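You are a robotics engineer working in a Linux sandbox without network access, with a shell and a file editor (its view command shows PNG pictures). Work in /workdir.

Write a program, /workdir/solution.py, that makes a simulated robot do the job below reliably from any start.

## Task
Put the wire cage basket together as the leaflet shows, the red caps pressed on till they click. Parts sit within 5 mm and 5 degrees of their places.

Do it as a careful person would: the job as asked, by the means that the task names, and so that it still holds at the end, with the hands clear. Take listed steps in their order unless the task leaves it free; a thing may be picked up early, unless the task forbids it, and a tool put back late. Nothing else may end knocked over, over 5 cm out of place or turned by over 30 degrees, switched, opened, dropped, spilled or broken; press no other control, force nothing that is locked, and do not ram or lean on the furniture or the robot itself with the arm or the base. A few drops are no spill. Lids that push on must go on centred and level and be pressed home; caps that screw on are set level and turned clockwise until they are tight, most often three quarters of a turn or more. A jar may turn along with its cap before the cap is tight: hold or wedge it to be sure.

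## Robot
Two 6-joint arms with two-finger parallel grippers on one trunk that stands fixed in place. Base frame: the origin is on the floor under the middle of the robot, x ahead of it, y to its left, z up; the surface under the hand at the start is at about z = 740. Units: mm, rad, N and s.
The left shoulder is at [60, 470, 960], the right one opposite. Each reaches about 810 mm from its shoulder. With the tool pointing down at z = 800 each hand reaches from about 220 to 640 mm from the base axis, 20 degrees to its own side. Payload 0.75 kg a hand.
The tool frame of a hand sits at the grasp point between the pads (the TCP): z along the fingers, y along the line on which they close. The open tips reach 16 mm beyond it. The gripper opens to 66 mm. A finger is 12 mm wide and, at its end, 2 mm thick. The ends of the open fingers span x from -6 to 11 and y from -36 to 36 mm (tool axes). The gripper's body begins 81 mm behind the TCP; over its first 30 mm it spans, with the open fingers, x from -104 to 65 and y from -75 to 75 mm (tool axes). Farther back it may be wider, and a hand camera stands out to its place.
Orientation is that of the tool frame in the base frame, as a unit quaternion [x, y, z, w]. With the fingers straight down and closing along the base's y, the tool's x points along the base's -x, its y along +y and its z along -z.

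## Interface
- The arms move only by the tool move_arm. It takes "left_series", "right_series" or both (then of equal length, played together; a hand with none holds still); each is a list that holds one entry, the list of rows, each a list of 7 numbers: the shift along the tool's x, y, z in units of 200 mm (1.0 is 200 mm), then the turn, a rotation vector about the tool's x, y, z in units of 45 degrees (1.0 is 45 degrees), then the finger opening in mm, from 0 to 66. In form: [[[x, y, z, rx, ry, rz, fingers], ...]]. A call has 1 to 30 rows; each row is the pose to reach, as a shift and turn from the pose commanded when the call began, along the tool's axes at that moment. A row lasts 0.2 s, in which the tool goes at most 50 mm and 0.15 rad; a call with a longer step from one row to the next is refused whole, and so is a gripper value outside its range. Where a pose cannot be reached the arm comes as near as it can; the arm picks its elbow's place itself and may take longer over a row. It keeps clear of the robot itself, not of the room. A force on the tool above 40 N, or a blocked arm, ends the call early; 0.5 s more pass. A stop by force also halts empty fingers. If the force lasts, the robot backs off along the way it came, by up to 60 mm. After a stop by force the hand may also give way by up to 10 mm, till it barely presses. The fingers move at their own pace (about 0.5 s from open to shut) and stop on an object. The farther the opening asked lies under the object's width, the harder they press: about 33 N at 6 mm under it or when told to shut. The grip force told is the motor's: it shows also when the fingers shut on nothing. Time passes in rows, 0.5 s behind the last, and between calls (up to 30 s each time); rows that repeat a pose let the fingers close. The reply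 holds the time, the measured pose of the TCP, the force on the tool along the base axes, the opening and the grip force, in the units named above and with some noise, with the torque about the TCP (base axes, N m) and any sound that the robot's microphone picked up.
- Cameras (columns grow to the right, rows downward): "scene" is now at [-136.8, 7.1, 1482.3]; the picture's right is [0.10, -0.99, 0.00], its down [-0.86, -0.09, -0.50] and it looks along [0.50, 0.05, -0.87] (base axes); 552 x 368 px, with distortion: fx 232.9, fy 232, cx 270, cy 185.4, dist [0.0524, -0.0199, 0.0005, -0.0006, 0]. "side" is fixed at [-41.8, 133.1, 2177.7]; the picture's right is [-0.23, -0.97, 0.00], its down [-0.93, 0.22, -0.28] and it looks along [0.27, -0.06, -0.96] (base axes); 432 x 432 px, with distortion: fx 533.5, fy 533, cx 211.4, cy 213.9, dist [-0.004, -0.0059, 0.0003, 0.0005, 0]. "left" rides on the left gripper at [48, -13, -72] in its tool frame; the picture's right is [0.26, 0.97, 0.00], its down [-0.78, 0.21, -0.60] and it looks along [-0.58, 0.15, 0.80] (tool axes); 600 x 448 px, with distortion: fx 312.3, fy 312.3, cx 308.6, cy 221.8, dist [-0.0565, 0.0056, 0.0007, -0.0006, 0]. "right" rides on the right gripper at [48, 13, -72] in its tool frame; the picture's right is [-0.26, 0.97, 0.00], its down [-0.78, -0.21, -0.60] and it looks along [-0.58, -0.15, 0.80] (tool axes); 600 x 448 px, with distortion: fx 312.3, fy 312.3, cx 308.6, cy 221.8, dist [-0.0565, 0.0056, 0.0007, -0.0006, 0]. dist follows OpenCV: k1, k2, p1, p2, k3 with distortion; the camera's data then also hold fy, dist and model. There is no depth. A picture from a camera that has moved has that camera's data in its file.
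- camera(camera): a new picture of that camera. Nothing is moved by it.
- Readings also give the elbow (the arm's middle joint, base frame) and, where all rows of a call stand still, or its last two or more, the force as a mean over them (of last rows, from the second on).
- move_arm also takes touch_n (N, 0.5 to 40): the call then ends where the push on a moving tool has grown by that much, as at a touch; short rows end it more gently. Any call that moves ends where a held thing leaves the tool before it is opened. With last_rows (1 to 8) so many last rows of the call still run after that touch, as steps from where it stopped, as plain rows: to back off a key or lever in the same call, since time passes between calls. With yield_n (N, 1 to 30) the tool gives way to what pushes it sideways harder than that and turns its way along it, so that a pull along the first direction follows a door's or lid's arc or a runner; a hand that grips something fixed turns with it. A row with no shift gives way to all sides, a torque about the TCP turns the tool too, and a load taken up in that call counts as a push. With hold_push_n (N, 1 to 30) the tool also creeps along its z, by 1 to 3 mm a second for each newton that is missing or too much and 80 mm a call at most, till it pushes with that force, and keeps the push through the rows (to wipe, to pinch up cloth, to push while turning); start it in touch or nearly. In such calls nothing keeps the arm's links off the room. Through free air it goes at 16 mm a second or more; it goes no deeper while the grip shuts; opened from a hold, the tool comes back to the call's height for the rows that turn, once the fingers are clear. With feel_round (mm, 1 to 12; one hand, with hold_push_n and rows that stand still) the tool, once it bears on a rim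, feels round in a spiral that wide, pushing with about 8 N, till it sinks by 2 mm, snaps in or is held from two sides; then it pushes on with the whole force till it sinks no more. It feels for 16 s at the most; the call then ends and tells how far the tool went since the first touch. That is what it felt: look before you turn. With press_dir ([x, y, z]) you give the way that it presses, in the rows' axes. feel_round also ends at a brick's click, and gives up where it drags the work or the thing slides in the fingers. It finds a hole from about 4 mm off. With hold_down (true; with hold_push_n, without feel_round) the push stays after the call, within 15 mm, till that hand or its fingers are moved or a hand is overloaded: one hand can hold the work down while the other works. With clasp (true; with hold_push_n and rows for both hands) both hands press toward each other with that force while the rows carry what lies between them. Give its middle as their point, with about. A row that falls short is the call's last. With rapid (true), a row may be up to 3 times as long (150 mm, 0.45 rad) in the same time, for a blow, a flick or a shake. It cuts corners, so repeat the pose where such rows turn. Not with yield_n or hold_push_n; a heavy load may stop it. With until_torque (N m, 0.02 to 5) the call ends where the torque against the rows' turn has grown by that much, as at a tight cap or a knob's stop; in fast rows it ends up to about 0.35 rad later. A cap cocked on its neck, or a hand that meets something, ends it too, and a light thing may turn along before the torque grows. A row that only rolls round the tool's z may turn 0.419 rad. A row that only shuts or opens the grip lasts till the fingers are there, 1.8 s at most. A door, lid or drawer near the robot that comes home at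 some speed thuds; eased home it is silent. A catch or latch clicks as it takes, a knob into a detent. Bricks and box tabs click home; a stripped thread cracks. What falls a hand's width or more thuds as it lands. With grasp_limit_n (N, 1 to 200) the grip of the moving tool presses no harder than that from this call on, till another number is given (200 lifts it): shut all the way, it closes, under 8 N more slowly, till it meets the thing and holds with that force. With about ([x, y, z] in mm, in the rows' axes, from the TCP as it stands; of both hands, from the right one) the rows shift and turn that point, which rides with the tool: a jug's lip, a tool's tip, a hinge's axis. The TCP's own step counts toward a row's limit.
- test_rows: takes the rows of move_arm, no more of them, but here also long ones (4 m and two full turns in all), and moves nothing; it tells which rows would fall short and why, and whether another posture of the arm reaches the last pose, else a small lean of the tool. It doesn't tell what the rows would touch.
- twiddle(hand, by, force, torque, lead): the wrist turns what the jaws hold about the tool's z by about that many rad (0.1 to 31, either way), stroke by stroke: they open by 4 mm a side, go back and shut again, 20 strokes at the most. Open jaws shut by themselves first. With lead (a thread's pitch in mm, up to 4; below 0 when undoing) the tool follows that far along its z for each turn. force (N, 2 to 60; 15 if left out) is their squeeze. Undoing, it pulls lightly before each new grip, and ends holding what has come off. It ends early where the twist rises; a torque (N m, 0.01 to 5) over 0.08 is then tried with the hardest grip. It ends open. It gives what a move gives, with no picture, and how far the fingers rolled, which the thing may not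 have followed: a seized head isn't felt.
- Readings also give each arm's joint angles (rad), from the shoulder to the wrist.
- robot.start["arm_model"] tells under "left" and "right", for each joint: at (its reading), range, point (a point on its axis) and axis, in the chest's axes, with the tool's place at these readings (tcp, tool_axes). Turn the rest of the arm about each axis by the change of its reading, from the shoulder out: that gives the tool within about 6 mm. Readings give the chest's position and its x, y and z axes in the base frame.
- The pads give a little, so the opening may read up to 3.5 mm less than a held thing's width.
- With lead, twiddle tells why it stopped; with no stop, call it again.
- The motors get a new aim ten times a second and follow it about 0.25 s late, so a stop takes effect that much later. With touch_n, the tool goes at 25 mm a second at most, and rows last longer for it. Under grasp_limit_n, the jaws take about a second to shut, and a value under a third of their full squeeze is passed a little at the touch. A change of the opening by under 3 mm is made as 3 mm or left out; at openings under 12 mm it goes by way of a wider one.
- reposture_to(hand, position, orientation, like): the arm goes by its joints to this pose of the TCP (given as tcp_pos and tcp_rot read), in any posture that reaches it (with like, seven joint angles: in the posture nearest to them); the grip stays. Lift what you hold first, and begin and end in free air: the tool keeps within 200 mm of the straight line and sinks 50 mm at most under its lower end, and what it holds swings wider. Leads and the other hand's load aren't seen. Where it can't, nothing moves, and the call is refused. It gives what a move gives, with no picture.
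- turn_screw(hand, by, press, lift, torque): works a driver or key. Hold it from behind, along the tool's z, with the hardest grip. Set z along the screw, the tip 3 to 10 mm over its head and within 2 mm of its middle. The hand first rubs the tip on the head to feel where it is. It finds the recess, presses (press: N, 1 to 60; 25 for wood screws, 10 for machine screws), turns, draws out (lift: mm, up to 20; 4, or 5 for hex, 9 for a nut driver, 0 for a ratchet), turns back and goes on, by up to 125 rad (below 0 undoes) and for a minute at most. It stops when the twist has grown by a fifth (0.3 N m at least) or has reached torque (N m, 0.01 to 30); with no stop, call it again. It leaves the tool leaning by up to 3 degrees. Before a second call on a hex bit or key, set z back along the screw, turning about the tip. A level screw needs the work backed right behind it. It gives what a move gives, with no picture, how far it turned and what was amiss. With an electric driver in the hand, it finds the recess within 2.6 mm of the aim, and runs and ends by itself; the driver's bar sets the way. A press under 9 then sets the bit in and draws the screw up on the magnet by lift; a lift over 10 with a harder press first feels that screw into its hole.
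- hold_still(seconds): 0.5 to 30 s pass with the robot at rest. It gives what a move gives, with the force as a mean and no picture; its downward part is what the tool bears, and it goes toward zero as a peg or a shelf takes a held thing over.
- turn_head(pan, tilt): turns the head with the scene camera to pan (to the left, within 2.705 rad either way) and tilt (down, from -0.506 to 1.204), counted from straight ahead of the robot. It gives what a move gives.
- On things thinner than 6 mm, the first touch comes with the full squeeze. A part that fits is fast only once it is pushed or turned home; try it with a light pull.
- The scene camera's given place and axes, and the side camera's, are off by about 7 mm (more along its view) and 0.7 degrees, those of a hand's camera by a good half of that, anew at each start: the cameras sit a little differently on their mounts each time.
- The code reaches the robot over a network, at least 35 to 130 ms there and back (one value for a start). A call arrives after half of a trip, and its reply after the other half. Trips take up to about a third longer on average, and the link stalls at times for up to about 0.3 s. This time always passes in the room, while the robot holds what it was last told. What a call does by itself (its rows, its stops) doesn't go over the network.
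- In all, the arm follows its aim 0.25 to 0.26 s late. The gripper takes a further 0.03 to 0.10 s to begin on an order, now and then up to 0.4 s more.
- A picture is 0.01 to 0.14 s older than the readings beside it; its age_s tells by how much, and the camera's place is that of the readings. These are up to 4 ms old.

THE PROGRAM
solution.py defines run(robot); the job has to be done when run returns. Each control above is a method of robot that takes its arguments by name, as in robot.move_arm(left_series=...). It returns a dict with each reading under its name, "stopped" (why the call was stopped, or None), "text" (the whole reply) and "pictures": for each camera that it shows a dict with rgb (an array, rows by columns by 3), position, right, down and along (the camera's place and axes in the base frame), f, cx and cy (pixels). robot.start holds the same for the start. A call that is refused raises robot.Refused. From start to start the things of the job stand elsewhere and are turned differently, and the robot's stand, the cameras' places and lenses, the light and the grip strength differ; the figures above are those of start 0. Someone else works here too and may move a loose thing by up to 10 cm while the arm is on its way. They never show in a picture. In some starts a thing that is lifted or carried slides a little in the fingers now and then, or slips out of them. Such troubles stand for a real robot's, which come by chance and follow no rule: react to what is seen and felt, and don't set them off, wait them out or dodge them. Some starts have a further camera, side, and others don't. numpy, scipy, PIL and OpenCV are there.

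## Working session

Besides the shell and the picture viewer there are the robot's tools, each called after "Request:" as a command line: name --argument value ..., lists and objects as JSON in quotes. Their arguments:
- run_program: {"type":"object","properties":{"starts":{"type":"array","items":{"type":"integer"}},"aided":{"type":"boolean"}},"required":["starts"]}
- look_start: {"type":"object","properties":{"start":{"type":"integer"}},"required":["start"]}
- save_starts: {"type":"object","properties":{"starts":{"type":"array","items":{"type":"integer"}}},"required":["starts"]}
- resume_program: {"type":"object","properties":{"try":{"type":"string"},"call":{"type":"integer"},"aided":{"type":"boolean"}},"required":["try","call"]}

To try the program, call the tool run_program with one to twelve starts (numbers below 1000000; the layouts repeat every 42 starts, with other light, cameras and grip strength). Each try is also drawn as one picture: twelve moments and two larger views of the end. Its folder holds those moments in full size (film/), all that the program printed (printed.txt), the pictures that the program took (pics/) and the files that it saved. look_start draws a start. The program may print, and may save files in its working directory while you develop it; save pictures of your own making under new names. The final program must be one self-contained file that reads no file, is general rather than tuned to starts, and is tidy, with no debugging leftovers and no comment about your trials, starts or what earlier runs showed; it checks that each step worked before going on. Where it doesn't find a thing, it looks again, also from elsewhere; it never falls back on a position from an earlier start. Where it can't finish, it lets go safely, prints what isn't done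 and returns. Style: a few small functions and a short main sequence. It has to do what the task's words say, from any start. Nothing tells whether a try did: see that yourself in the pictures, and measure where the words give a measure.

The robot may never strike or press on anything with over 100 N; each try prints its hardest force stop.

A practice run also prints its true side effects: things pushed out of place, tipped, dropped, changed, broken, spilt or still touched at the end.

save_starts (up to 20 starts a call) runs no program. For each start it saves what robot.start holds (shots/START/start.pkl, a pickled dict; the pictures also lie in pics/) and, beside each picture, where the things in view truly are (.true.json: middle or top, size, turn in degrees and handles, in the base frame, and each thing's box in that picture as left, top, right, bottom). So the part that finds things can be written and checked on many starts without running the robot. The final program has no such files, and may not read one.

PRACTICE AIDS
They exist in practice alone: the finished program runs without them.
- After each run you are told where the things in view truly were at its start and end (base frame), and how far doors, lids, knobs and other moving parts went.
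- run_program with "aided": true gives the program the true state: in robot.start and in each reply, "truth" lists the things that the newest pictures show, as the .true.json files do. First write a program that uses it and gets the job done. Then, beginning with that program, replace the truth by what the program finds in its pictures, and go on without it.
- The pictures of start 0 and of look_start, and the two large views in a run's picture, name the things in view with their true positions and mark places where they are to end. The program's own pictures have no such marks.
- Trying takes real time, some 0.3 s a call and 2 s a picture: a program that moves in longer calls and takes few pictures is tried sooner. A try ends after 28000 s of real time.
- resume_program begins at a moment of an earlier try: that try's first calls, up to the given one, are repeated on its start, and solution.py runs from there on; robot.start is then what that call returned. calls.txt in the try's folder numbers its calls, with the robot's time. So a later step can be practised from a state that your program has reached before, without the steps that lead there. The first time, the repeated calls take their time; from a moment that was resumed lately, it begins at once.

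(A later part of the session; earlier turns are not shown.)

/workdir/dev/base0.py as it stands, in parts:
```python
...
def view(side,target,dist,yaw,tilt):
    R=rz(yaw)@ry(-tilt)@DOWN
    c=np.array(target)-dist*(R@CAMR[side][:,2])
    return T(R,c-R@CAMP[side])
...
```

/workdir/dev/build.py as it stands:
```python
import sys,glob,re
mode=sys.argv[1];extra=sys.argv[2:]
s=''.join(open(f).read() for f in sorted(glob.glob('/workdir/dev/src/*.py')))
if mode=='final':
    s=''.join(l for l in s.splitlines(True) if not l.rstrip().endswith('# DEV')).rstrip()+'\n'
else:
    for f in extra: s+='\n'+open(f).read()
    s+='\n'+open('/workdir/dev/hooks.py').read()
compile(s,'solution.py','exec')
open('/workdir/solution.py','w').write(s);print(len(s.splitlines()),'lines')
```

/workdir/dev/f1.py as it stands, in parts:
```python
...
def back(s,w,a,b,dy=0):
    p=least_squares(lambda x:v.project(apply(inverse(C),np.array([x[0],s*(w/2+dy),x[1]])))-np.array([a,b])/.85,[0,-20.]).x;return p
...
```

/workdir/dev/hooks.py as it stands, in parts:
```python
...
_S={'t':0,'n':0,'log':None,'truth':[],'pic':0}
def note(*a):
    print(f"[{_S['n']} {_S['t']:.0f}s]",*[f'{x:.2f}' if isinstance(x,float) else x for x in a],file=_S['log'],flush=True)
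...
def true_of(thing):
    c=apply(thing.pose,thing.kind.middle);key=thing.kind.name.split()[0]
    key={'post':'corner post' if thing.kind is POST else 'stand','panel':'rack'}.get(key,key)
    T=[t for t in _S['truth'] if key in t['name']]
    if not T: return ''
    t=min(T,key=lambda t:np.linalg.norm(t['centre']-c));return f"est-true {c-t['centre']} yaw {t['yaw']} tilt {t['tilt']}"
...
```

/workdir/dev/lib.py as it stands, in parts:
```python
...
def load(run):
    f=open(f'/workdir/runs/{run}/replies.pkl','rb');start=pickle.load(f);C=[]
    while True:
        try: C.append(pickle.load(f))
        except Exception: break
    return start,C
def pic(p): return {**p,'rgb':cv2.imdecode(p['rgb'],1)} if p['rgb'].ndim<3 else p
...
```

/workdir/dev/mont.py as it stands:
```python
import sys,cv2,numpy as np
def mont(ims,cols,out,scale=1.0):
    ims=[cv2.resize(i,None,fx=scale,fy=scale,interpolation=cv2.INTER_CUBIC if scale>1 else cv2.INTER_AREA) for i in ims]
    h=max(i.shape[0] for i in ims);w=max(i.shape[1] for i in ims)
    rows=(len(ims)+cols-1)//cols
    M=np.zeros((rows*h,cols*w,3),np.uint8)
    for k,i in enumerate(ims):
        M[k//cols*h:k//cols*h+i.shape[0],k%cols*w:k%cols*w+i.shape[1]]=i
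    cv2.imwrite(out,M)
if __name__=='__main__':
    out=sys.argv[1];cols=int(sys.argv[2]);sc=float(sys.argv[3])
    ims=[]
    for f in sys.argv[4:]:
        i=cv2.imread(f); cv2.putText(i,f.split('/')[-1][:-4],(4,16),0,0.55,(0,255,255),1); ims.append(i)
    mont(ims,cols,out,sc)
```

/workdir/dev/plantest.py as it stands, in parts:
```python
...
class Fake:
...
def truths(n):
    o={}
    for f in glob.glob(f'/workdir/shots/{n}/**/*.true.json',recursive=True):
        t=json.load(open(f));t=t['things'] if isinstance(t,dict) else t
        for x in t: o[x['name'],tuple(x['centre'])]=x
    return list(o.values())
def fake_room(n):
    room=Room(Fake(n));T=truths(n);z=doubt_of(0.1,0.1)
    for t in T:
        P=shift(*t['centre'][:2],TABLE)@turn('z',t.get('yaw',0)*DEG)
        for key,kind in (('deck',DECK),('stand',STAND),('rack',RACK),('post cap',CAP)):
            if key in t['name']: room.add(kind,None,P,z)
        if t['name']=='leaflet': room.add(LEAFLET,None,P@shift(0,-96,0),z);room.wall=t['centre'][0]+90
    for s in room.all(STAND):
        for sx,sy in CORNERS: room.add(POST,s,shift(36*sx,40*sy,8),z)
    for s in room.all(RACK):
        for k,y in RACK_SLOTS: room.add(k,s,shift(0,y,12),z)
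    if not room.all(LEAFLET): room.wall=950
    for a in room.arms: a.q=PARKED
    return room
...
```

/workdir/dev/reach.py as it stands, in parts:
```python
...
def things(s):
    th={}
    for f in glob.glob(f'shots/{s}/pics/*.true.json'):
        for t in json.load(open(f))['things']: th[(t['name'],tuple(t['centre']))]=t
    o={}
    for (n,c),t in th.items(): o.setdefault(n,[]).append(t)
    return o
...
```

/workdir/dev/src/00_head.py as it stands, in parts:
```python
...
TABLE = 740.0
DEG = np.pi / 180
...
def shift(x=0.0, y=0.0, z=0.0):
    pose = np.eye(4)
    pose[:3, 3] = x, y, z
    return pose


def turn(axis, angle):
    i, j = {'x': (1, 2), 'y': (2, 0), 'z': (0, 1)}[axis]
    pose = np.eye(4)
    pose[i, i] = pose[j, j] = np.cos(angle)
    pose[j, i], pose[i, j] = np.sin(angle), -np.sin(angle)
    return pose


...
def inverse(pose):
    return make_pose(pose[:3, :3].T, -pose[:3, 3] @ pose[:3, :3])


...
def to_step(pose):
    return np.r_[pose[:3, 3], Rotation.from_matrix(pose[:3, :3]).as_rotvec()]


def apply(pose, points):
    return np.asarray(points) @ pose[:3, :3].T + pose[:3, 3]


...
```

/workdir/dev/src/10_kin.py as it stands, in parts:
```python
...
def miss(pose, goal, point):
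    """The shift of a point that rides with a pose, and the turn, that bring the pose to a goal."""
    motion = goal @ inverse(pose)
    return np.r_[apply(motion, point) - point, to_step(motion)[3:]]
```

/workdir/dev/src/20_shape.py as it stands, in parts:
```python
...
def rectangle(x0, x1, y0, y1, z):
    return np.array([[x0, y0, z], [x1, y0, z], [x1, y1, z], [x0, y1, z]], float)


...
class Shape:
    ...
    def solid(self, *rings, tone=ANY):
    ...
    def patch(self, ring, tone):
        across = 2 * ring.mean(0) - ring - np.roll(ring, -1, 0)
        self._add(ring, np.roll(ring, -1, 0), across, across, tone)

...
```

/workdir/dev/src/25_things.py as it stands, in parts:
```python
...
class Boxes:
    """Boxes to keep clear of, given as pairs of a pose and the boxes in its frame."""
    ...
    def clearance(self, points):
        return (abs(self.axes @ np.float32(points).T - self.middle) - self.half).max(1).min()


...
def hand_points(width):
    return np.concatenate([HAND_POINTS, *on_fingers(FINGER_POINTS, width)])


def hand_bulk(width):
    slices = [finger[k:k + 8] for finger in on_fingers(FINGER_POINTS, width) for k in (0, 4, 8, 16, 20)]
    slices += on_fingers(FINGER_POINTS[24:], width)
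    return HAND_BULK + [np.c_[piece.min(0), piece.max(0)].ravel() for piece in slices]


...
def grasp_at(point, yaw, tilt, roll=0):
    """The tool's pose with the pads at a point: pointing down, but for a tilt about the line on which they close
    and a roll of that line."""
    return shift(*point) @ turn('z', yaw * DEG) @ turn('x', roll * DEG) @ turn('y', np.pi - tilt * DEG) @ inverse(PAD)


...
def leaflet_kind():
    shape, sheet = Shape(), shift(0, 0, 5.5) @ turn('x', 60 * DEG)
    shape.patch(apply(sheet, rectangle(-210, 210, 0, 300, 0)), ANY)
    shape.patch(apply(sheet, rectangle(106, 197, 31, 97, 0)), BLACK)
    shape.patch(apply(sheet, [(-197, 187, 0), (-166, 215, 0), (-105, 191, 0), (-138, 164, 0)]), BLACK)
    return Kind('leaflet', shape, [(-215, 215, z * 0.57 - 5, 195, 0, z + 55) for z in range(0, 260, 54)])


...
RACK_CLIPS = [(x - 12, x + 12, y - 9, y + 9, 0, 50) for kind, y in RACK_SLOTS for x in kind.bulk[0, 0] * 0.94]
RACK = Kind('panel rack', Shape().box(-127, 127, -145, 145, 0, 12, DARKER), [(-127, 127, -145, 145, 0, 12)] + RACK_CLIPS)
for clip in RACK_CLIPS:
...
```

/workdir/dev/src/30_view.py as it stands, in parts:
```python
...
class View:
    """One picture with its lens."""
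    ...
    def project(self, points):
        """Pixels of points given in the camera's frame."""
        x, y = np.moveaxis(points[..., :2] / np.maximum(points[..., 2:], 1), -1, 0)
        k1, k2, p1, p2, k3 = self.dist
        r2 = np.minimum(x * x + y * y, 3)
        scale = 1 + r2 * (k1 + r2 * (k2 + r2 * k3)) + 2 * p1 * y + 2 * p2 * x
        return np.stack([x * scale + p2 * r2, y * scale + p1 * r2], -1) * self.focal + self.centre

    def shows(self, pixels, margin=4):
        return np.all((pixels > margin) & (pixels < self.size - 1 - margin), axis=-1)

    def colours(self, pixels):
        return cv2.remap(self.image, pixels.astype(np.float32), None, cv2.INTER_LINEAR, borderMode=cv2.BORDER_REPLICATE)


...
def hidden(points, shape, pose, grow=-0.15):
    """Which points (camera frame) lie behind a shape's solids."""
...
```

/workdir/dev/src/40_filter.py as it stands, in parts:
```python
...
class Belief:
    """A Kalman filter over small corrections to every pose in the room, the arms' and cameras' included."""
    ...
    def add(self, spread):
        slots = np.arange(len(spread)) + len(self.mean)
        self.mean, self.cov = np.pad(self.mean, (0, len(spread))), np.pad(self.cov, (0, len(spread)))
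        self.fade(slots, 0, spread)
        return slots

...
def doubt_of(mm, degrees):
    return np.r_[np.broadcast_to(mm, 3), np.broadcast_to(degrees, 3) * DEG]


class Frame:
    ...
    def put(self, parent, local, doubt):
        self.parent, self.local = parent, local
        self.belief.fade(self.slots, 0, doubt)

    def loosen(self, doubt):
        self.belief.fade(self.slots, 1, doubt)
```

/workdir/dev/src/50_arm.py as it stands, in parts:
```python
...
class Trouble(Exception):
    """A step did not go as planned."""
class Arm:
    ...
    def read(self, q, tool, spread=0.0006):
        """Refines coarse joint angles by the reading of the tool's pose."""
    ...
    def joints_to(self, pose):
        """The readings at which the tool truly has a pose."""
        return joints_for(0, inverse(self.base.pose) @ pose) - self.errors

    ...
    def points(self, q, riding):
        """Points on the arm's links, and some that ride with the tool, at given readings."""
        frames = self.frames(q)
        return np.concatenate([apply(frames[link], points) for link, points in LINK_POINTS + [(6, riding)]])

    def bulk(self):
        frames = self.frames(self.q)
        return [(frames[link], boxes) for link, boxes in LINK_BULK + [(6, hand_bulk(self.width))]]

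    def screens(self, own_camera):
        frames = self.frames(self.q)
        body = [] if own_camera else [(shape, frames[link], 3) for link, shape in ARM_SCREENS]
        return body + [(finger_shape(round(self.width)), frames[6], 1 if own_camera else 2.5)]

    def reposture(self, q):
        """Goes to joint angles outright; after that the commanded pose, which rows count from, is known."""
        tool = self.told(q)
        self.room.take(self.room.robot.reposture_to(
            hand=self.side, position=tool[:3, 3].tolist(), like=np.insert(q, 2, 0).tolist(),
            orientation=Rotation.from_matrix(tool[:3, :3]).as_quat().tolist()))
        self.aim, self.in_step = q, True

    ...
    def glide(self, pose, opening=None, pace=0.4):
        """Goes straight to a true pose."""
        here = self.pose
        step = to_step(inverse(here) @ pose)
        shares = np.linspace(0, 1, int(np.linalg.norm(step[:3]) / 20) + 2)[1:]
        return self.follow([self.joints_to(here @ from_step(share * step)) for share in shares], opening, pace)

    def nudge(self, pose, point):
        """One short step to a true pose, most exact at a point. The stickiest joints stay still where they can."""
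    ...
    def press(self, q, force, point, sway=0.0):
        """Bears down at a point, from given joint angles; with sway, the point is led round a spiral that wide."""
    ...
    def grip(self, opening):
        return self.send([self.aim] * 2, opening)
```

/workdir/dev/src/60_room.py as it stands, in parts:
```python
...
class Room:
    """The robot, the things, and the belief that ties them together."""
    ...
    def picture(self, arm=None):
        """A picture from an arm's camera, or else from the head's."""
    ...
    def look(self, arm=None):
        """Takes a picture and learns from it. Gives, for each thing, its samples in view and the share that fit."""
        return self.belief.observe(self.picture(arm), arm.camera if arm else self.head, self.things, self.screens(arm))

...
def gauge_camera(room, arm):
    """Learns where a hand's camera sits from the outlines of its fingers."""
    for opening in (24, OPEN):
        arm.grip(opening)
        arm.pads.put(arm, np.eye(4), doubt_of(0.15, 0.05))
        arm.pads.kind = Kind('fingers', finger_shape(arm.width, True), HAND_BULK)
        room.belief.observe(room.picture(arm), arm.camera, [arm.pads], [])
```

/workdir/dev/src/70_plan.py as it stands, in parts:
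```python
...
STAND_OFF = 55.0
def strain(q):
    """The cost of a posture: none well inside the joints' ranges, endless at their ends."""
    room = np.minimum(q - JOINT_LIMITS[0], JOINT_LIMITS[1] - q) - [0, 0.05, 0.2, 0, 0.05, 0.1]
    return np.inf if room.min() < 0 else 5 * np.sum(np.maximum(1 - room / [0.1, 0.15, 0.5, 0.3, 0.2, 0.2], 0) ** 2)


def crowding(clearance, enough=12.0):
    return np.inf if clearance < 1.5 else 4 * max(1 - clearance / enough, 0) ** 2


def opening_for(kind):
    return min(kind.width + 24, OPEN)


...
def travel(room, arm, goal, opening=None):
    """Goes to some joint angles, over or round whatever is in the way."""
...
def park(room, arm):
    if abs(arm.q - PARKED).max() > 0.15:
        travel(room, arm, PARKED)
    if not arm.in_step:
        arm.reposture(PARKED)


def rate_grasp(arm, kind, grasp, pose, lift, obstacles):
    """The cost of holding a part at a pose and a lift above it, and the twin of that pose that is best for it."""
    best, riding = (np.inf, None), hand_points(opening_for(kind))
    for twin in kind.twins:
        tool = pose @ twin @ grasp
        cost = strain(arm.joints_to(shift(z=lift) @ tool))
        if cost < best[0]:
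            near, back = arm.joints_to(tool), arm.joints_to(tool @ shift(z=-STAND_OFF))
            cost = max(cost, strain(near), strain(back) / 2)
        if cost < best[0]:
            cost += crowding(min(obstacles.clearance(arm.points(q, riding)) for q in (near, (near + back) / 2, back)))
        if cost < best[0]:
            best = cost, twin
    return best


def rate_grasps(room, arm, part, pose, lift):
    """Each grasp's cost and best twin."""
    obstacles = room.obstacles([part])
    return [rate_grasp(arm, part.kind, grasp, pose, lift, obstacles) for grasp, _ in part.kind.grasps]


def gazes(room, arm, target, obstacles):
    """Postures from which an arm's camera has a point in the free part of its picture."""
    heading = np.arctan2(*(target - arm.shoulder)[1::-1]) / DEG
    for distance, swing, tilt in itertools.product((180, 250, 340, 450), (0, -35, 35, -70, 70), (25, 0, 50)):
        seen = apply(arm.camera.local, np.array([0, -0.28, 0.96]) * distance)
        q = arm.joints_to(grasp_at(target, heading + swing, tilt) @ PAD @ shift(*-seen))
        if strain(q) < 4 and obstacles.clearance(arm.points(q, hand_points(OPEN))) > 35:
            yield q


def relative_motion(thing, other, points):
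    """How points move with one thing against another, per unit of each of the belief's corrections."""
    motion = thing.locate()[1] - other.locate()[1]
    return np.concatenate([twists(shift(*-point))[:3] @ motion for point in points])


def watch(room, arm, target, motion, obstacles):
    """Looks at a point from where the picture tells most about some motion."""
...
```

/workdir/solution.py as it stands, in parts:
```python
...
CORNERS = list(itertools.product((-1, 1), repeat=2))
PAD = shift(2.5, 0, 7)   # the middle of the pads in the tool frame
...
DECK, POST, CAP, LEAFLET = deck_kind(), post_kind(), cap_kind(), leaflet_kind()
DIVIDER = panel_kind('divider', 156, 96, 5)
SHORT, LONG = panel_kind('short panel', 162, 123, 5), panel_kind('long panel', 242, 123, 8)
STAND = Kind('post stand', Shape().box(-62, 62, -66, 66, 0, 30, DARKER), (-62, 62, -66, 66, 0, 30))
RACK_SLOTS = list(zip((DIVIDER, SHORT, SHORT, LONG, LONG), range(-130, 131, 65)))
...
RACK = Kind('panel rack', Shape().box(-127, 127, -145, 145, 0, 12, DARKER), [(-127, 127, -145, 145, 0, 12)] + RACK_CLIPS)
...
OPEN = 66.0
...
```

```bash
cd /workdir/dev; python3 - <<'E'
p='/workdir/dev/src/70_plan.py';s=open(p).read()
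s=s.replace('''    best, riding = (np.inf, None), hand_points(opening_for(kind))
''','''    best = np.inf, None
''').replace('''            cost += crowding(min(obstacles.clearance(arm.points(q, riding)) for q in (near, (near + back) / 2, back)))
''','''            stages = (near, opening_for(kind)), ((near + back) / 2, opening_for(kind)), (back, OPEN)
            cost += crowding(min(obstacles.clearance(arm.points(q, hand_points(width))) for q, width in stages))
''')
s=s.replace('''def gazes(''','''def meeting_pose(room, part, holds):
    """A pose in the air at which both arms reach their grasps on a part."""
    best, obstacles = (8, None), room.obstacles([part])
    for place, yaw in itertools.product(((330, 0, 940), (400, 0, 940), (360, 0, 990)), range(0, 360, 15)):
        pose = shift(*place) @ turn('z', yaw * DEG)
        postures = [(arm, arm.joints_to(pose @ grasp @ shift(z=-back))) for arm, grasp in holds for back in (0, STAND_OFF)]
        cost = max(strain(q) for arm, q in postures) + sum(abs(q[3]) for arm, q in postures) / 10
        if cost < best[0]:
            cost += crowding(min(obstacles.clearance(arm.points(q, hand_points(OPEN))) for arm, q in postures) - 10, 25)
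        if cost < best[0]:
            best = cost, pose
    return best[1]


def hands_apart(grasp, other):
    boxes = Boxes([(grasp, hand_bulk(40))])
    return min(boxes.clearance(apply(other @ shift(z=-back), hand_points(50))) for back in (0, STAND_OFF))


def plan_carry(room, part, seat):
    """How a part gets to its seat: the arms that hold it in turn with their grasps, and where they meet if they are two."""
    grasps, picks, puts = part.kind.grasps, {}, {}
    for arm in room.arms:
        for found, pose, lift in ((picks, part.pose, 50), (puts, seat.pose, seat.depth + 12)):
            found.update({(arm, k): (cost + grasps[k][1], twin @ grasps[k][0])
                          for k, (cost, twin) in enumerate(rate_grasps(room, arm, part, pose, lift)) if cost < np.inf})
    pairs = [(picks[a][0] + puts[b][0] + (-grasps[a[1]][1] if a == b else 5), a, b)
             for a in picks for b in puts if a == b or a[0] is not b[0]]
    for cost, a, b in sorted(pairs, key=lambda pair: pair[0]):
        if a == b:
            note('plan', part.kind.name, cost, a[0].side, describe(picks[a][1]))  # DEV
            return [(a[0], picks[a][1])], None
        for twin in part.kind.twins:
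            holds = [(a[0], picks[a][1]), (b[0], twin @ puts[b][1])]
            if hands_apart(holds[0][1], holds[1][1]) > 18 and (pose := meeting_pose(room, part, holds)) is not None:
                note('plan', part.kind.name, cost, [(h[0].side, describe(h[1])) for h in holds], pose[:3, 3])  # DEV
                return holds, pose
    raise Trouble(f'no way to bring the {part.kind.name} to its place')


def gazes(''')
open(p,'w').write(s)
E
cat > src/80_skills.py <<'E'


# ---------------------------------------------------------------- handling the parts

class Seat:
    """A part's place on a base, which it enters from a depth above."""

    def __init__(self, kind, base, local, depth, force):
        self.kind, self.base, self.local, self.depth, self.force = kind, base, local, depth, force

    @property
    def pose(self):
        return self.base.pose @ self.local

    def offset(self, part):
        """The shift and turn of a part from the seat."""
        steps = [to_step(inverse(self.pose) @ part.pose @ twin) for twin in self.kind.twins]
        return min(steps, key=lambda step: np.linalg.norm(step[3:]))


def settle(arm, goal, point, mm=1.0):
    """Nudges the tool till a point that rides with it is in place."""
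    for _ in range(6):
        place = apply(arm.pose, point)
        if np.all(abs(miss(arm.pose, goal, place)) < doubt_of((mm, mm, 2), (1, 1, 0.5))):
            break
        arm.nudge(goal, place)
    note('settle', _, miss(arm.pose, goal, place) / doubt_of(1, 1))  # DEV


def check_hold(arm):
    if not -4.5 < arm.width - arm.load.kind.width < 3 or arm.width < 1:
        raise Trouble(f'the {arm.side} hand does not hold the {arm.load.kind.name}')


def take_hold(room, arm, part, grasp):
    """Brings the fingers round a part, looking on the way, and shuts them."""
    travel(room, arm, arm.joints_to(part.pose @ grasp @ shift(z=-STAND_OFF)), OPEN)
    room.look(arm)
    arm.glide(part.pose @ grasp @ shift(z=-30), opening_for(part.kind))
    room.look(arm)
    arm.glide(part.pose @ grasp)
    settle(arm, part.pose @ grasp, PAD[:3, 3])
    arm.grip(0)
    note('gripped', arm.width)  # DEV
    held = inverse(arm.pose) @ part.pose
    arm.pads.put(arm, PAD, doubt_of((1, 0.5, 1), (1.5, 2, 1.5)))
    part.put(arm.pads, inverse(PAD) @ shift(y=-(held @ grasp @ PAD)[1, 3]) @ held, doubt_of(0.1, 0.05))
    arm.load = part
    check_hold(arm)


def let_go(arm, base):
    """Opens the fingers and draws them back."""
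    part, arm.load = arm.load, None
    if base:
        part.put(base, inverse(base.pose) @ part.pose, doubt_of(2, 1))
    arm.grip(opening_for(part.kind))
    arm.glide(arm.pose @ shift(z=-STAND_OFF))


def holding_at(arm, pose):
    """The tool's pose that puts its load at a pose."""
    return pose @ inverse(arm.load.pose) @ arm.pose


def draw_out(arm, height):
    rest = arm.load.pose
    for z in (8, 18, 28):
        arm.nudge(holding_at(arm, shift(z=z) @ rest), arm.load.pose[:3, 3])
    arm.glide(holding_at(arm, shift(z=height) @ rest))
    check_hold(arm)


def fetch(room, part, seat):
    """Picks a part up, and passes it to the other hand if that is to place it. Gives the arm that holds it."""
    holds, meeting = plan_carry(room, part, seat)
    arm, grasp = holds[0]
    park(room, room.other(arm))
    take_hold(room, arm, part, grasp)
    draw_out(arm, 50)
    room.look(arm)
    if meeting is not None:
        travel(room, arm, arm.joints_to(holding_at(arm, meeting)))
        check_hold(arm)
        take_hold(room, holds[1][0], part, holds[1][1])
        let_go(arm, None)
        park(room, arm)
    return holds[-1][0]


def lower(arm, pose, height, step):
    """Lowers the load in short steps to a height over a pose. Tells whether it got there."""
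    stalls = 0
    while stalls < 3:
        before = arm.load.pose[2, 3] - pose[2, 3]
        if before < height + 2:
            return True
        arm.nudge(holding_at(arm, pose @ shift(z=max(height, before - step))), arm.load.pose[:3, 3])
        note('lower', to_step(inverse(pose) @ arm.load.pose) / doubt_of(1, 1), (arm.q - arm.aim) * 1000)  # DEV
        stalls = (stalls + 1) * (before - arm.load.pose[2, 3] + pose[2, 3] < 1.5)
    return False


def insert(room, arm, seat):
    part, other = arm.load, room.other(arm)
    cost, twin = rate_grasp(arm, part.kind, inverse(part.pose) @ arm.pose, seat.pose, seat.depth + 12, room.obstacles([part]))
    if twin is None:
        raise Trouble('the seat is out of reach')
    travel(room, arm, arm.joints_to(holding_at(arm, seat.pose @ twin @ shift(z=seat.depth + 18))))
    check_hold(arm)
    arm.pads.loosen(doubt_of((2, 0.1, 2), (1, 2, 0.5)))
    room.look(arm)
    feet = apply(part.pose, [(x, 0, 0) for x in part.kind.bulk[0, 0]])
    motion = relative_motion(part, seat.base, feet)[[0, 1, 3, 4]]
    watch(room, other, part.pose[:3, 3], motion, room.obstacles(arm=arm))
    for height in (8, 4):
        settle(arm, holding_at(arm, seat.pose @ twin @ shift(z=seat.depth + height)), (inverse(arm.pose) @ part.pose)[:3, 3], 0.7)
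        room.look(other)
        note('hover', seat.offset(part) / doubt_of(1, 1), 'sd', np.sqrt(np.diag(motion @ room.belief.cov @ motion.T)))  # DEV
    entered = lower(arm, seat.pose @ twin, max(seat.depth - 12, 0), 5) and lower(arm, seat.pose @ twin, 0, 15)
    room.look(other)
    note('entered', entered, seat.offset(part) / doubt_of(1, 1), true_of(part))  # DEV
    q = arm.q
    for force in (2, 5, 10, 0):
        r = arm.press(q, force, part.pose[:3, 3], 3 * (force == 2 and not entered))
        note('press', force, seat.offset(part) / doubt_of(1, 1), r[arm.side + '_mean force'], r[arm.side + '_wrist_torque'], (arm.q - arm.aim) * 1000)  # DEV
    let_go(arm, seat.base)
    room.look(other)
    note('placed', seat.offset(part) / doubt_of(1, 1), true_of(part))  # DEV
    park(room, other)
E
cat >> hooks.py <<'E'
def describe(g):
    p=(g@PAD)[:3,3];return f"at {p[0]:.0f},{p[2]:.0f} lean {np.arccos(-g[2,2].clip(-1,1))/DEG:.0f} roll {np.arcsin(g[2,1])/DEG:.0f} tilt {-np.arcsin(g[2,0])/DEG:.0f}"
def _overlay(view,samples,fit,name):
    im=np.ascontiguousarray((255*(view.image[:,:,::-1]/255).clip(0,1)**0.7).astype('u1'))
    for k,(p,n) in enumerate(zip(samples['pixel'],samples['normal'])):
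        t=n[::-1]*[-1,1]*0.6
        cv2.line(im,tuple(((p-t)*16).astype(int)),tuple(((p+t)*16).astype(int)),(0,255,0) if fit[k]>0.3 else (0,0,255),1,cv2.LINE_AA,4)
    cv2.imwrite(name,im)
_observe=Belief.observe
def _obs(s,view,camera,things,screens):
    before=[t.pose for t in things];s.last=None
    r=_observe(s,view,camera,things,screens)
    who=camera.parent.side if camera.parent else 'head'
    note('  look',who,' '.join(f"{t.kind.name.split()[-1][:2] if 'panel' not in t.kind.name[1:] else t.kind.name[:2]}{k}:{r[t][0]:.0f}/{r[t][1]*100:.0f}"+(f'(d{d:.0f})' if (d:=np.linalg.norm(t.pose[:3,3]-before[k][:3,3]))>2.5 else '') for k,t in enumerate(things) if r[t][0]>=4))
    if s.last and _S.get('draw',1): _overlay(view,s.last[0],s.last[2],f"o{_S['n']:04}.jpg")
    return r
Belief.observe=_obs
E
cat > ex7.py <<'E'
def truth_room(robot):
    room=Room(robot)
    for a in room.arms:
        a.glide(shift(z=max(5,1040-a.pose[2,3]))@a.pose);a.reposture(PARKED);gauge_camera(room,a)
    robot.turn_head(pan=0,tilt=0.85);room.picture()
    for t in _S['truth']:
        P=shift(*t['centre'][:2],TABLE)@turn('z',t.get('yaw',0)*DEG);z=doubt_of((5,5,0.2),(.05,.05,2))
        for key,kind in (('deck',DECK),('stand',STAND),('rack',RACK),('post cap',CAP)):
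            if key in t['name']: room.add(kind,None,P,z)
        if t['name']=='leaflet': room.add(LEAFLET,None,P@shift(0,-96,0),z);room.wall=t['centre'][0]+90
    for s in room.all(STAND):
        for sx,sy in CORNERS: room.add(POST,s,shift(36*sx,40*sy,8),doubt_of(0.4,0.7))
    for s in room.all(RACK):
        for k,y in RACK_SLOTS: room.add(k,s,shift(0,y,12),doubt_of((1,0.7,0.3),(1.5,0.2,0.4)))
    room.look();note([t.kind.name for t in room.things])
    deck=room.all(DECK)[0]
    for a,k in zip(room.arms,(RACK,STAND)):
        for t,sw,tilt in ((deck,0,35),(deck,-50 if a.side=='right' else 50,0),(room.all(k)[0],0,15)):
            target=t.pose[:3,3]+[0,0,60];h=np.arctan2(*(target-a.shoulder)[1::-1])/DEG
            for d,tl in itertools.product((340,400),(tilt,tilt+15,tilt+30)):
                q=a.joints_to(grasp_at(target,h+sw,tl)@PAD@shift(*-apply(a.camera.local,np.array([0,-.28,.96])*d)))
                if strain(q)<6 and room.obstacles().clearance(a.points(q,hand_points(OPEN)))>40: travel(room,a,q);room.look(a);break
        park(room,a)
    for t in room.things: note(t.kind.name,true_of(t))
    return room
def run(robot):
    room=truth_room(robot);deck=room.all(DECK)[0];Q=turn('z',np.pi/2)
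    far=lambda L:sorted(L,key=lambda s:-s.pose[0,3])
    seats=far([Seat(POST,deck,shift(128*a,88*b,10),22,8) for a,b in CORNERS])+[Seat(DIVIDER,deck,shift(0,0,32)@Q,36,8)]+far([Seat(SHORT,deck,shift(a,0,32)@Q,125,8) for a in (-128,128)])+far([Seat(LONG,deck,shift(0,a,32),125,8) for a in (-88,88)])
    for seat in seats:
        part=min([p for p in room.all(seat.kind) if p.parent is not deck],key=lambda p:p.pose[0,3]-0.3*p.pose[1,3])
        arm=fetch(room,part,seat);insert(room,arm,seat);park(room,arm);room.look()
E
python3 build.py dev ex7.py
```

```text
1135 lines
```

Request:
run_program --starts '[1,25]' --aided true

```text
start 1: the program ran to its end; ended at 15 s after 15 calls; force stops 0; side effects: none; picture: runs/010_start1/film.png
truly, at the start (base frame, mm): basket deck middle [456.0, 74.0, 774.0], turned -88.0 degrees; corner post middle [530.0, -159.0, 825.0], turned -95.0 degrees; corner post middle [524.0, -231.0, 825.0], turned -95.0 degrees; corner post middle [450.0, -152.0, 825.0], turned -95.0 degrees; corner post middle [444.0, -224.0, 825.0], turned -95.0 degrees; long wire panel middle [537.0, 411.0, 813.0], turned -94.0 degrees; long wire panel middle [472.0, 416.0, 813.0], turned -94.0 degrees; short wire panel middle [408.0, 421.0, 813.0], turned -94.0 degrees; short wire panel middle [343.0, 426.0, 813.0], turned -94.0 degrees; low wire divider middle [278.0, 431.0, 800.0], turned -94.0 degrees; post cap middle [378.0, -290.0, 749.0], turned 89.0 degrees; post cap middle [457.0, -313.0, 749.0], turned 33.0 degrees; post cap middle [625.0, -218.0, 749.0], turned -134.0 degrees; post cap middle [285.0, -40.0, 749.0], turned 16.0 degrees; post stand middle [487.0, -192.0, 755.0], turned -95.0 degrees; panel rack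 middle [407.0, 421.0, 765.0], turned -94.0 degrees
truly, at the end (base frame, mm): basket deck middle [456.0, 74.0, 774.0], turned -88.0 degrees; corner post middle [530.0, -159.0, 825.0], turned -95.0 degrees; corner post middle [524.0, -231.0, 825.0], turned -95.0 degrees; corner post middle [450.0, -152.0, 825.0], turned -95.0 degrees; corner post middle [444.0, -224.0, 825.0], turned -95.0 degrees; long wire panel middle [537.0, 411.0, 813.0], turned -94.0 degrees; long wire panel middle [472.0, 416.0, 813.0], turned -94.0 degrees; short wire panel middle [408.0, 421.0, 813.0], turned -94.0 degrees; short wire panel middle [343.0, 426.0, 813.0], turned -94.0 degrees; low wire divider middle [278.0, 431.0, 800.0], turned -94.0 degrees; post cap middle [378.0, -290.0, 749.0], turned 89.0 degrees; post cap middle [457.0, -313.0, 749.0], turned 33.0 degrees; post cap middle [625.0, -218.0, 749.0], turned -134.0 degrees; post cap middle [285.0, -40.0, 749.0], turned 16.0 degrees; light switch rocker middle [786.0, 400.0, 1243.0], turned to 7.0 degrees (shut -7.0, open 7.0)
truly, parts that move: light switch rocker turns from -7 (shut) to 7 (open) degrees: 7 at the start, 7 to 7 on the way, 7 at the end
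Traceback (most recent call last):
  File "solution.py", line 1115, in run
    try: _run(_Tap(robot))
         ~~~~^^^^^^^^^^^^^
  File "solution.py", line 1079, in run
    room=truth_room(robot);deck=room.all(DECK)[0];Q=turn('z',np.pi/2)
  File "solution.py", line 1070, in truth_room
    for t,sw,tilt in ((deck,0,35),(deck,-50 if a.side=='right' else 50,0),(room.all(k)[0],0,15)):
                                                                           ~~~~~~~~~~~^^^
IndexError: list index out of range

start 25: the program ran to its end; ended at 14 s after 15 calls; force stops 0; side effects: none; picture: runs/010_start25/film.png
truly, at the start (base frame, mm): basket deck middle [494.0, -41.0, 774.0], turned -95.0 degrees; corner post middle [580.0, -252.0, 825.0], turned -89.0 degrees; corner post middle [580.0, -324.0, 825.0], turned -89.0 degrees; corner post middle [500.0, -253.0, 825.0], turned -89.0 degrees; corner post middle [500.0, -325.0, 825.0], turned -89.0 degrees; long wire panel middle [583.0, 280.0, 813.0], turned -92.0 degrees; long wire panel middle [518.0, 283.0, 813.0], turned -92.0 degrees; short wire panel middle [453.0, 285.0, 813.0], turned -92.0 degrees; short wire panel middle [388.0, 288.0, 813.0], turned -92.0 degrees; low wire divider middle [323.0, 290.0, 800.0], turned -92.0 degrees; post cap middle [414.0, -275.0, 749.0], turned -82.0 degrees; post cap middle [312.0, -259.0, 749.0], turned 91.0 degrees; post cap middle [393.0, -458.0, 749.0], turned -24.0 degrees; post cap middle [319.0, -157.0, 749.0], turned -151.0 degrees; post stand middle [540.0, -289.0, 755.0], turned -89.0 degrees; panel rack middle [453.0, 285.0, 765.0], turned -92.0 degrees
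truly, at the end (base frame, mm): basket deck middle [494.0, -41.0, 774.0], turned -95.0 degrees; corner post middle [580.0, -252.0, 825.0], turned -89.0 degrees; corner post middle [580.0, -324.0, 825.0], turned -89.0 degrees; corner post middle [500.0, -253.0, 825.0], turned -89.0 degrees; corner post middle [500.0, -325.0, 825.0], turned -89.0 degrees; long wire panel middle [583.0, 280.0, 813.0], turned -92.0 degrees; long wire panel middle [518.0, 283.0, 813.0], turned -92.0 degrees; short wire panel middle [453.0, 285.0, 813.0], turned -92.0 degrees; short wire panel middle [388.0, 288.0, 813.0], turned -92.0 degrees; low wire divider middle [323.0, 290.0, 800.0], turned -92.0 degrees; post cap middle [414.0, -275.0, 749.0], turned -82.0 degrees; post cap middle [312.0, -259.0, 749.0], turned 91.0 degrees; post cap middle [393.0, -458.0, 749.0], turned -24.0 degrees; post cap middle [319.0, -157.0, 749.0], turned -151.0 degrees; light switch rocker middle [835.0, 300.0, 1243.0], turned to 7.0 degrees (shut -7.0, open 7.0)
truly, parts that move: light switch rocker turns from -7 (shut) to 7 (open) degrees: 7 at the start, 7 to 7 on the way, 7 at the end
Traceback (most recent call last):
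  File "solution.py", line 1115, in run
    try: _run(_Tap(robot))
         ~~~~^^^^^^^^^^^^^
  File "solution.py", line 1079, in run
    room=truth_room(robot);deck=room.all(DECK)[0];Q=turn('z',np.pi/2)
  File "solution.py", line 1070, in truth_room
    for t,sw,tilt in ((deck,0,35),(deck,-50 if a.side=='right' else 50,0),(room.all(k)[0],0,15)):
                                                                           ~~~~~~~~~~~^^^
IndexError: list index out of range
```

```bash
cd /workdir
ls shots/0 shots/0/pics; cat runs/010_start1/log.txt | head -8; python3 - <<'E'
import sys,cv2,glob
sys.path.insert(0,'/workdir/dev')
from mont import mont
F=[glob.glob(f'shots/{n}/pics/*scene.png')[0] for n in (3,4,8,9,12,21,26,33)]+[sorted(glob.glob(f'runs/{r}/pics/*scene.png'))[-1] for r in ('008_start2','008_start17','010_start1','010_start25')]
mont([cv2.imread(f)[50:310,60:490] for f in F],3,'/tmp/m.png')
E
```

```text
shots/0:
pics
start.pkl

shots/0/pics:
000_left.json
000_left.png
000_left.true.json
000_right.json
000_right.png
000_right.true.json
000_scene.json
000_scene.png
000_scene.true.json
000_side.json
000_side.png
000_side.true.json
[4 4s]   look left fi0:129/91
[6 6s]   look left fi0:133/93
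[10 12s]   look right fi0:126/91
[12 14s]   look right fi0:131/93
[15 15s]   look head de0:114/77(d5) ca1:5/65 ca2:5/71 ca3:4/61 ca4:5/61(d3)
[15 15s] ['deck', 'cap', 'cap', 'cap', 'cap']
[15 15s] Traceback (most recent call last):
  File "solution.py", line 1115, in run
```

View /tmp/m.png

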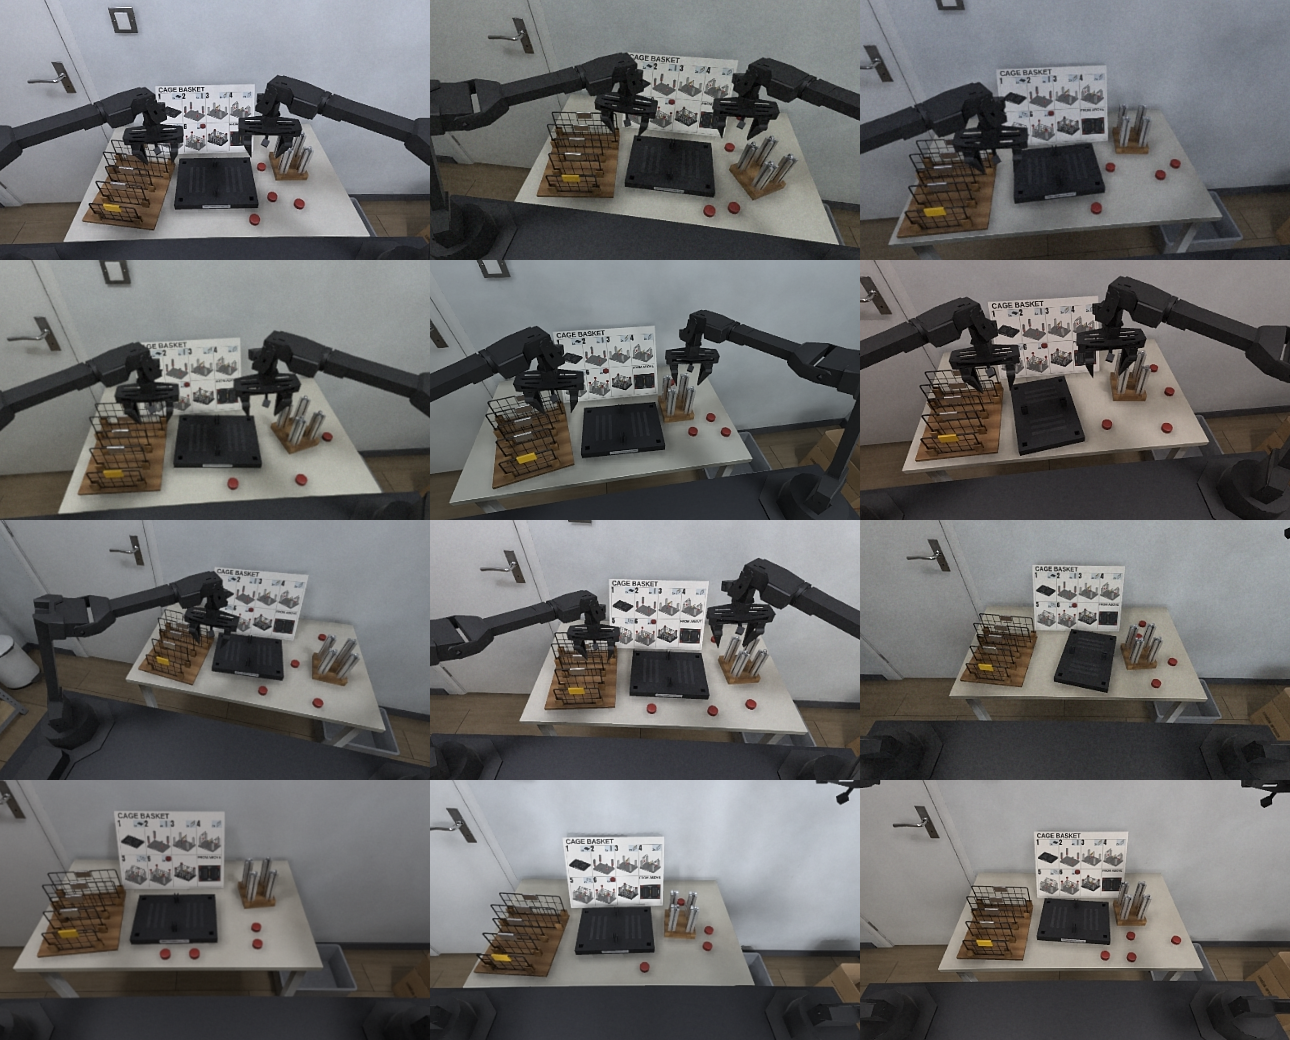

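```bash
cd /workdir/dev; cat > src/65_find.py <<'E'


# ---------------------------------------------------------------- finding things by their colours

CELL = 4.0
FLOOR_PLAN = np.stack(np.meshgrid(np.arange(160, 1000, CELL), np.arange(-700, 700, CELL), [TABLE]), -1)[:, :, 0]
# For each kind, patches that stand out from what is round them: colour, middle, length, width and rim.
PATCHES = {DECK: [('black', (0, 0, 22), 300, 225, 24)],
           STAND: [('wood', (0, 0, 20), 130, 130, 20)],
           RACK: [('wood', (0, 0, 10), 254, 290, 20), ('yellow', (0, -130, 93), 52, 22, 16)],
           LEAFLET: [('black', (151, 32, 61), 88, 90, 16), ('black', (-151, 95, 169), 66, 56, 20)],
           CAP: [('red', (0, 0, 11), 33, 33, 12)]}


def colour_maps(view, eye):
    """For each colour, how much each pixel has it. The table counts as white."""
    pixels = view.project(apply(inverse(eye), FLOOR_PLAN[90:-90, 55:135]))
    table = view.colours(pixels)[view.shows(pixels)]
    bright = table[np.argsort(table.sum(1))[len(table) // 2:]]
    red, green, blue = np.moveaxis(view.image / np.median(bright, axis=0) + 0.02, -1, 0)
    warm, reddish = np.log(green / blue), np.log(red / green)
    maps = dict(black=(0.5 - red) / 0.12, wood=np.minimum(warm - 0.1, reddish - 0.08) / 0.1,
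                yellow=np.minimum(warm - 0.6, green - 0.4) / 0.15, red=(reddish - 1.5 * warm.clip(0) - 0.25) / 0.2)
    return {name: np.float32(values.clip(0, 1)) for name, values in maps.items()}


def search(view, eye, kind, screens=()):
    """The pose on the table at which a picture looks most like a kind of thing, and how much, up to 1."""
    maps, layers = colour_maps(view, eye), []
    for colour, middle, *_ in PATCHES[kind]:
        points = apply(inverse(eye), FLOOR_PLAN + [0, 0, middle[2]])
        layer = cv2.remap(maps[colour], np.float32(view.project(points)), None, cv2.INTER_LINEAR)
        for shape, pose, grow in screens:
            layer[layer > 0] *= ~hidden(points[layer > 0], shape, inverse(eye) @ pose, grow)
        layers.append(layer)
    reach = int(max(np.hypot(*np.abs(middle[:2]) + np.array(size) / 2 + rim) for _, middle, *size, rim in PATCHES[kind]) / CELL)
    around = np.moveaxis(np.mgrid[-reach:reach + 1, -reach:reach + 1][::-1], 0, -1) * CELL
    best = 0, None
    for yaw in np.arange(0, 360 / len(kind.twins), 3) * DEG:
        score = 0
        for layer, (_, middle, *size, rim) in zip(layers, PATCHES[kind]):
            outside = np.max(abs(around @ turn('z', yaw)[:2, :2] - middle[:2]) - np.array(size) / 2, axis=-1)
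            core, whole = (np.clip((edge - outside) / CELL + 0.5, 0, 1) for edge in (0, rim))
            score += cv2.filter2D(layer, -1, core / core.sum() - (whole - core) / np.sum(whole - core)) / len(layers)
        if score.max() > best[0]:
            best = score.max(), shift(*FLOOR_PLAN.reshape(-1, 3)[score.argmax()]) @ turn('z', yaw)
    return best
E
python3 - <<'E'
p='/workdir/dev/src/25_things.py';s=open(p).read()
s=s.replace("for z in range(0, 260, 54)])","for z in range(0, 260, 54)], twins=1)")
s=s.replace("    shape.patch(apply(sheet, rectangle(106","    shape.solid(*(apply(sheet, rectangle(-210, 210, 0, 300, z)) for z in (-3, -1)), tone=None)\n    shape.patch(apply(sheet, rectangle(106")
s=s.replace("+ RACK_CLIPS)","+ RACK_CLIPS, twins=1)")
open(p,'w').write(s)
E
cat > findtest.py <<'E'
from plantest import *
P=[(n,Fake(n).start['pictures']['scene'],True) for n in range(40)]
for r in ('008_start2','008_start17','010_start1','010_start25'):
    P.append((int(r[9:]),[pic(c[2]['pictures']['scene']) for c in load(r)[1] if c[1].get('camera')=='scene'][0],False))
for n,p,arms in P:
    v=View(p);T=truths(n);s=f'{n:2}';t0=time.time();scr=Room(Fake(n)).screens(None) if arms else []
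    for key,kind in (('deck',DECK),('stand',STAND),('rack',RACK),('post cap',CAP),('leaflet',LEAFLET)):
        sc,pose=search(v,v.told,kind,scr);c=pose[:2,3];yaw=np.arctan2(pose[1,0],pose[0,0])/DEG
        tt=sorted([t for t in T if key in t['name']],key=lambda t:np.linalg.norm(t['centre'][:2]-c));m={STAND:90,DECK:180,CAP:.1}.get(kind,360)
        if tt and kind is not LEAFLET: s+=f" | {sc:.2f} {c[0]-tt[0]['centre'][0]:4.0f}{c[1]-tt[0]['centre'][1]:4.0f}{(yaw-tt[0]['yaw']+m/2)%m-m/2:4.0f}"
        else: s+=f" |?{sc:.2f} {c[0]:4.0f}{c[1]:4.0f}{yaw:4.0f}"
    print(s,round(time.time()-t0,1))
E
python3 findtest.py
```

```text
 0 | 0.84   18  -4   0 | 0.51    1  -7  -2 | 0.76   10  -2   0 | 0.78   11  -6   0 |?0.48  172 224  81 2.5
 1 | 0.78   -8  26  -2 | 0.51 -167 712  -1 | 0.73   -7  31  -2 | 0.77   -9  21   0 |?0.44  212 -72  12 2.5
 2 | 0.79   12  -7  -2 |?0.55  516-300   3 | 0.68   10  -6   0 | 0.75    4  -5   0 |?0.67  712 -32 -93 2.5
 3 | 0.85   -2  -7   0 | 0.56  -24  -6   2 | 0.78   -9  -7   0 | 0.79  -10  -9   0 |?0.41  164 -88 -27 2.5
 4 | 0.87   10  -3   0 | 0.56   -2   5   0 | 0.80    9  -1  -0 | 0.77    9  -2   0 |?0.51  172 208  84 2.3
 5 | 0.85    5  -5  -2 | 0.52  -19  -2  -2 | 0.72    8  -5  -2 | 0.79   -5   1  -0 |?0.55  928  68  15 2.2
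 6 | 0.84    0   5   0 |?0.50  384 340   3 | 0.76    3   5   0 | 0.78   -8  11   0 |?0.74  644  76 -90 2.2
 7 | 0.84   11   9   0 | 0.54  -16   9   1 | 0.73   13   8  -2 | 0.78    5  10   0 |?0.60  928 160  18 2.2
 8 | 0.78   14   2   0 |?0.51  672-316  87 | 0.71    2   4   0 | 0.79    8   3  -0 |?0.72  708 -20 -90 2.3
 9 | 0.88   -2   1  -2 | 0.51 -125 673 -19 | 0.78    0   0   1 | 0.73   -3   3  -0 |?0.46  208 -24  12 2.3
10 | 0.74  -18   5   2 |?0.59  436 268  87 |?0.62  524 336 -90 | 0.74  -21   6   0 |?0.54  608-148 -21 2.3
11 | 0.86    4   7   0 | 0.51  -99 554  12 | 0.76    1   7   0 | 0.76   -2   6  -0 |?0.56  648  44 -90 2.2
12 | 0.87   -4   1  -1 | 0.52  -12 516  12 | 0.74  -10   3   1 | 0.78   -6   3   0 |?0.60  640   0 -90 2.3
13 | 0.88  -18  -5  -1 | 0.53 -242 641  -1 | 0.76  -16 -13   1 | 0.80  -11   5  -0 |?0.44  212  80  15 2.4
14 | 0.79    7   9   0 |?0.55  556-236   6 | 0.68   -5  12   1 | 0.78   -1   4  -0 |?0.71  752  84 -90 2.4
15 | 0.86  -10  12   1 | 0.53 -183 664 -19 | 0.78   -6   7   0 | 0.79  -13  14   0 |?0.59  580  44 -93 2.3
16 | 0.89    6 -10   0 | 0.54   21 584  24 | 0.82   -1 -12   1 | 0.79    7  -7   0 |?0.50  184-696  87 2.3
17 | 0.73   -9  10  -1 | 0.50 -237 701  -1 | 0.73   -3   8  -0 | 0.78   -1   6  -0 |?0.52  620 252-129 2.2
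18 | 0.74   -2  -3   0 | 0.50 -216 670  25 | 0.76   -1  -9  -1 | 0.77    1  -6  -0 |?0.40  160 256  75 2.3
19 | 0.83   -8  -2   0 | 0.56  -22   1   0 | 0.69  -14  -5   3 | 0.79   -6  -2   0 |?0.44  176-200-108 2.3
20 | 0.87   -1   7  -1 | 0.53  -15  10   0 | 0.77   -1   7  -1 | 0.77   -4   8   0 |?0.48  208-208   9 2.3
21 | 0.82    5   6   1 | 0.53   -1  12   3 | 0.78    6   7   0 | 0.80   16   6   0 |?0.50  220 284 102 2.2
22 | 0.67  -14  14  -1 |?0.50  412 528   6 | 0.68   -3  10  -2 | 0.77  -12   8   0 |?0.44  328 -88  54 2.3
23 | 0.88   -9  -1   1 |?0.51  516 284   9 | 0.76  -10  -6   1 | 0.78  -10   7  -0 |?0.48  184-684  84 2.4
24 | 0.84   -2   5   1 |?0.50  516-172  84 | 0.72   -5   3  -1 | 0.76   -8   6   0 |?0.73  648  72 -90 2.4
25 | 0.82   10  17   2 | 0.49 -168 529  -4 | 0.71    7  19   2 | 0.74   11  26  -0 |?0.48  168-220-105 2.4
26 | 0.76   10  12   0 |?0.52  544-344  84 | 0.73   10   9   0 | 0.75    7  14   0 |?0.55  596-184   0 2.4
27 | 0.85   -9  -5   0 | 0.50 -208 699  -9 | 0.74  -16  -4  -0 | 0.77   -6 -12   0 |?0.46  212-104  12 2.5
28 | 0.90    4 -11   0 | 0.52  -27 675  -3 | 0.73    7 -17  -3 | 0.72    4  -7  -0 |?0.50  168 124  81 2.6
29 | 0.83    6  -1   0 | 0.54  -18  -4   0 | 0.75    1  -3   1 | 0.79   -3  -4   0 |?0.47  172 160  87 2.6
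30 | 0.71   10   2  -1 | 0.50 -217 678  -1 | 0.70    4  -4  -1 | 0.75    5  -6   0 |?0.47  316 252-177 2.5
31 | 0.86  -21   3  -1 | 0.52  -29  16   1 | 0.76  -16  -3   2 | 0.71  -14  14  -0 |?0.43  256-344 117 2.4
32 | 0.91  -11  -7   1 | 0.53 -155 608 -21 | 0.77   -6 -11   0 | 0.76   -9  -8   0 |?0.51  468 -32 -18 2.5
33 | 0.88   -5   9  -2 | 0.51  -28  21  -4 | 0.77    0   4  -1 | 0.77   -7  17  -0 |?0.47  636 -52 -90 2.4
34 | 0.84  -11  -9  -2 | 0.55 -184 662  13 | 0.77  -10 -15  -1 | 0.79   -4  -8  -0 |?0.42  208-140   9 2.5
35 | 0.80   -3   0   2 | 0.56   -8   5   2 | 0.77   -6  -1   1 | 0.80    5   0  -0 |?0.49  168-692  81 2.5
36 | 0.82    9 -11  -1 |?0.59  448 340   3 |?0.62  536 284 -90 | 0.75    4 -11   0 |?0.68  756 -52 -90 2.5
37 | 0.88  -15   0   0 | 0.54  -25   1  -1 | 0.77  -17  -5  -2 | 0.81  -11  -3   0 |?0.48  324 116-177 2.5
38 | 0.76   -4 -11   0 | 0.50 -210 494  -6 | 0.72   -6 -12  -1 | 0.74   -4  -9   0 |?0.44  168-228-105 2.6
39 | 0.83   -4  20   0 |?0.54  500-328   3 | 0.74    0  17   0 | 0.77   -3  22  -0 |?0.49  508-204   0 2.5
 2 | 0.80    4  -3  -2 |?0.52  516-296   3 | 0.70   10  -6   0 | 0.76    2  -3  -0 |?0.70  712 -32 -93 2.3
17 | 0.85    3  10  -1 | 0.54  -17   9   2 | 0.73   -3   8  -0 | 0.79   -2   7   0 |?0.73  696 156 -90 2.3
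 1 | 0.80    0  30   1 | 0.52 -167 716   2 | 0.72   -3  35  -2 | 0.75   -5  24   0 |?0.50  604 108 -87 2.3
25 | 0.85   10  21  -1 | 0.55 -308-411  -1 | 0.74    3  19   2 | 0.76    7  30  -0 |?0.64  656 -48 -90 2.2
```

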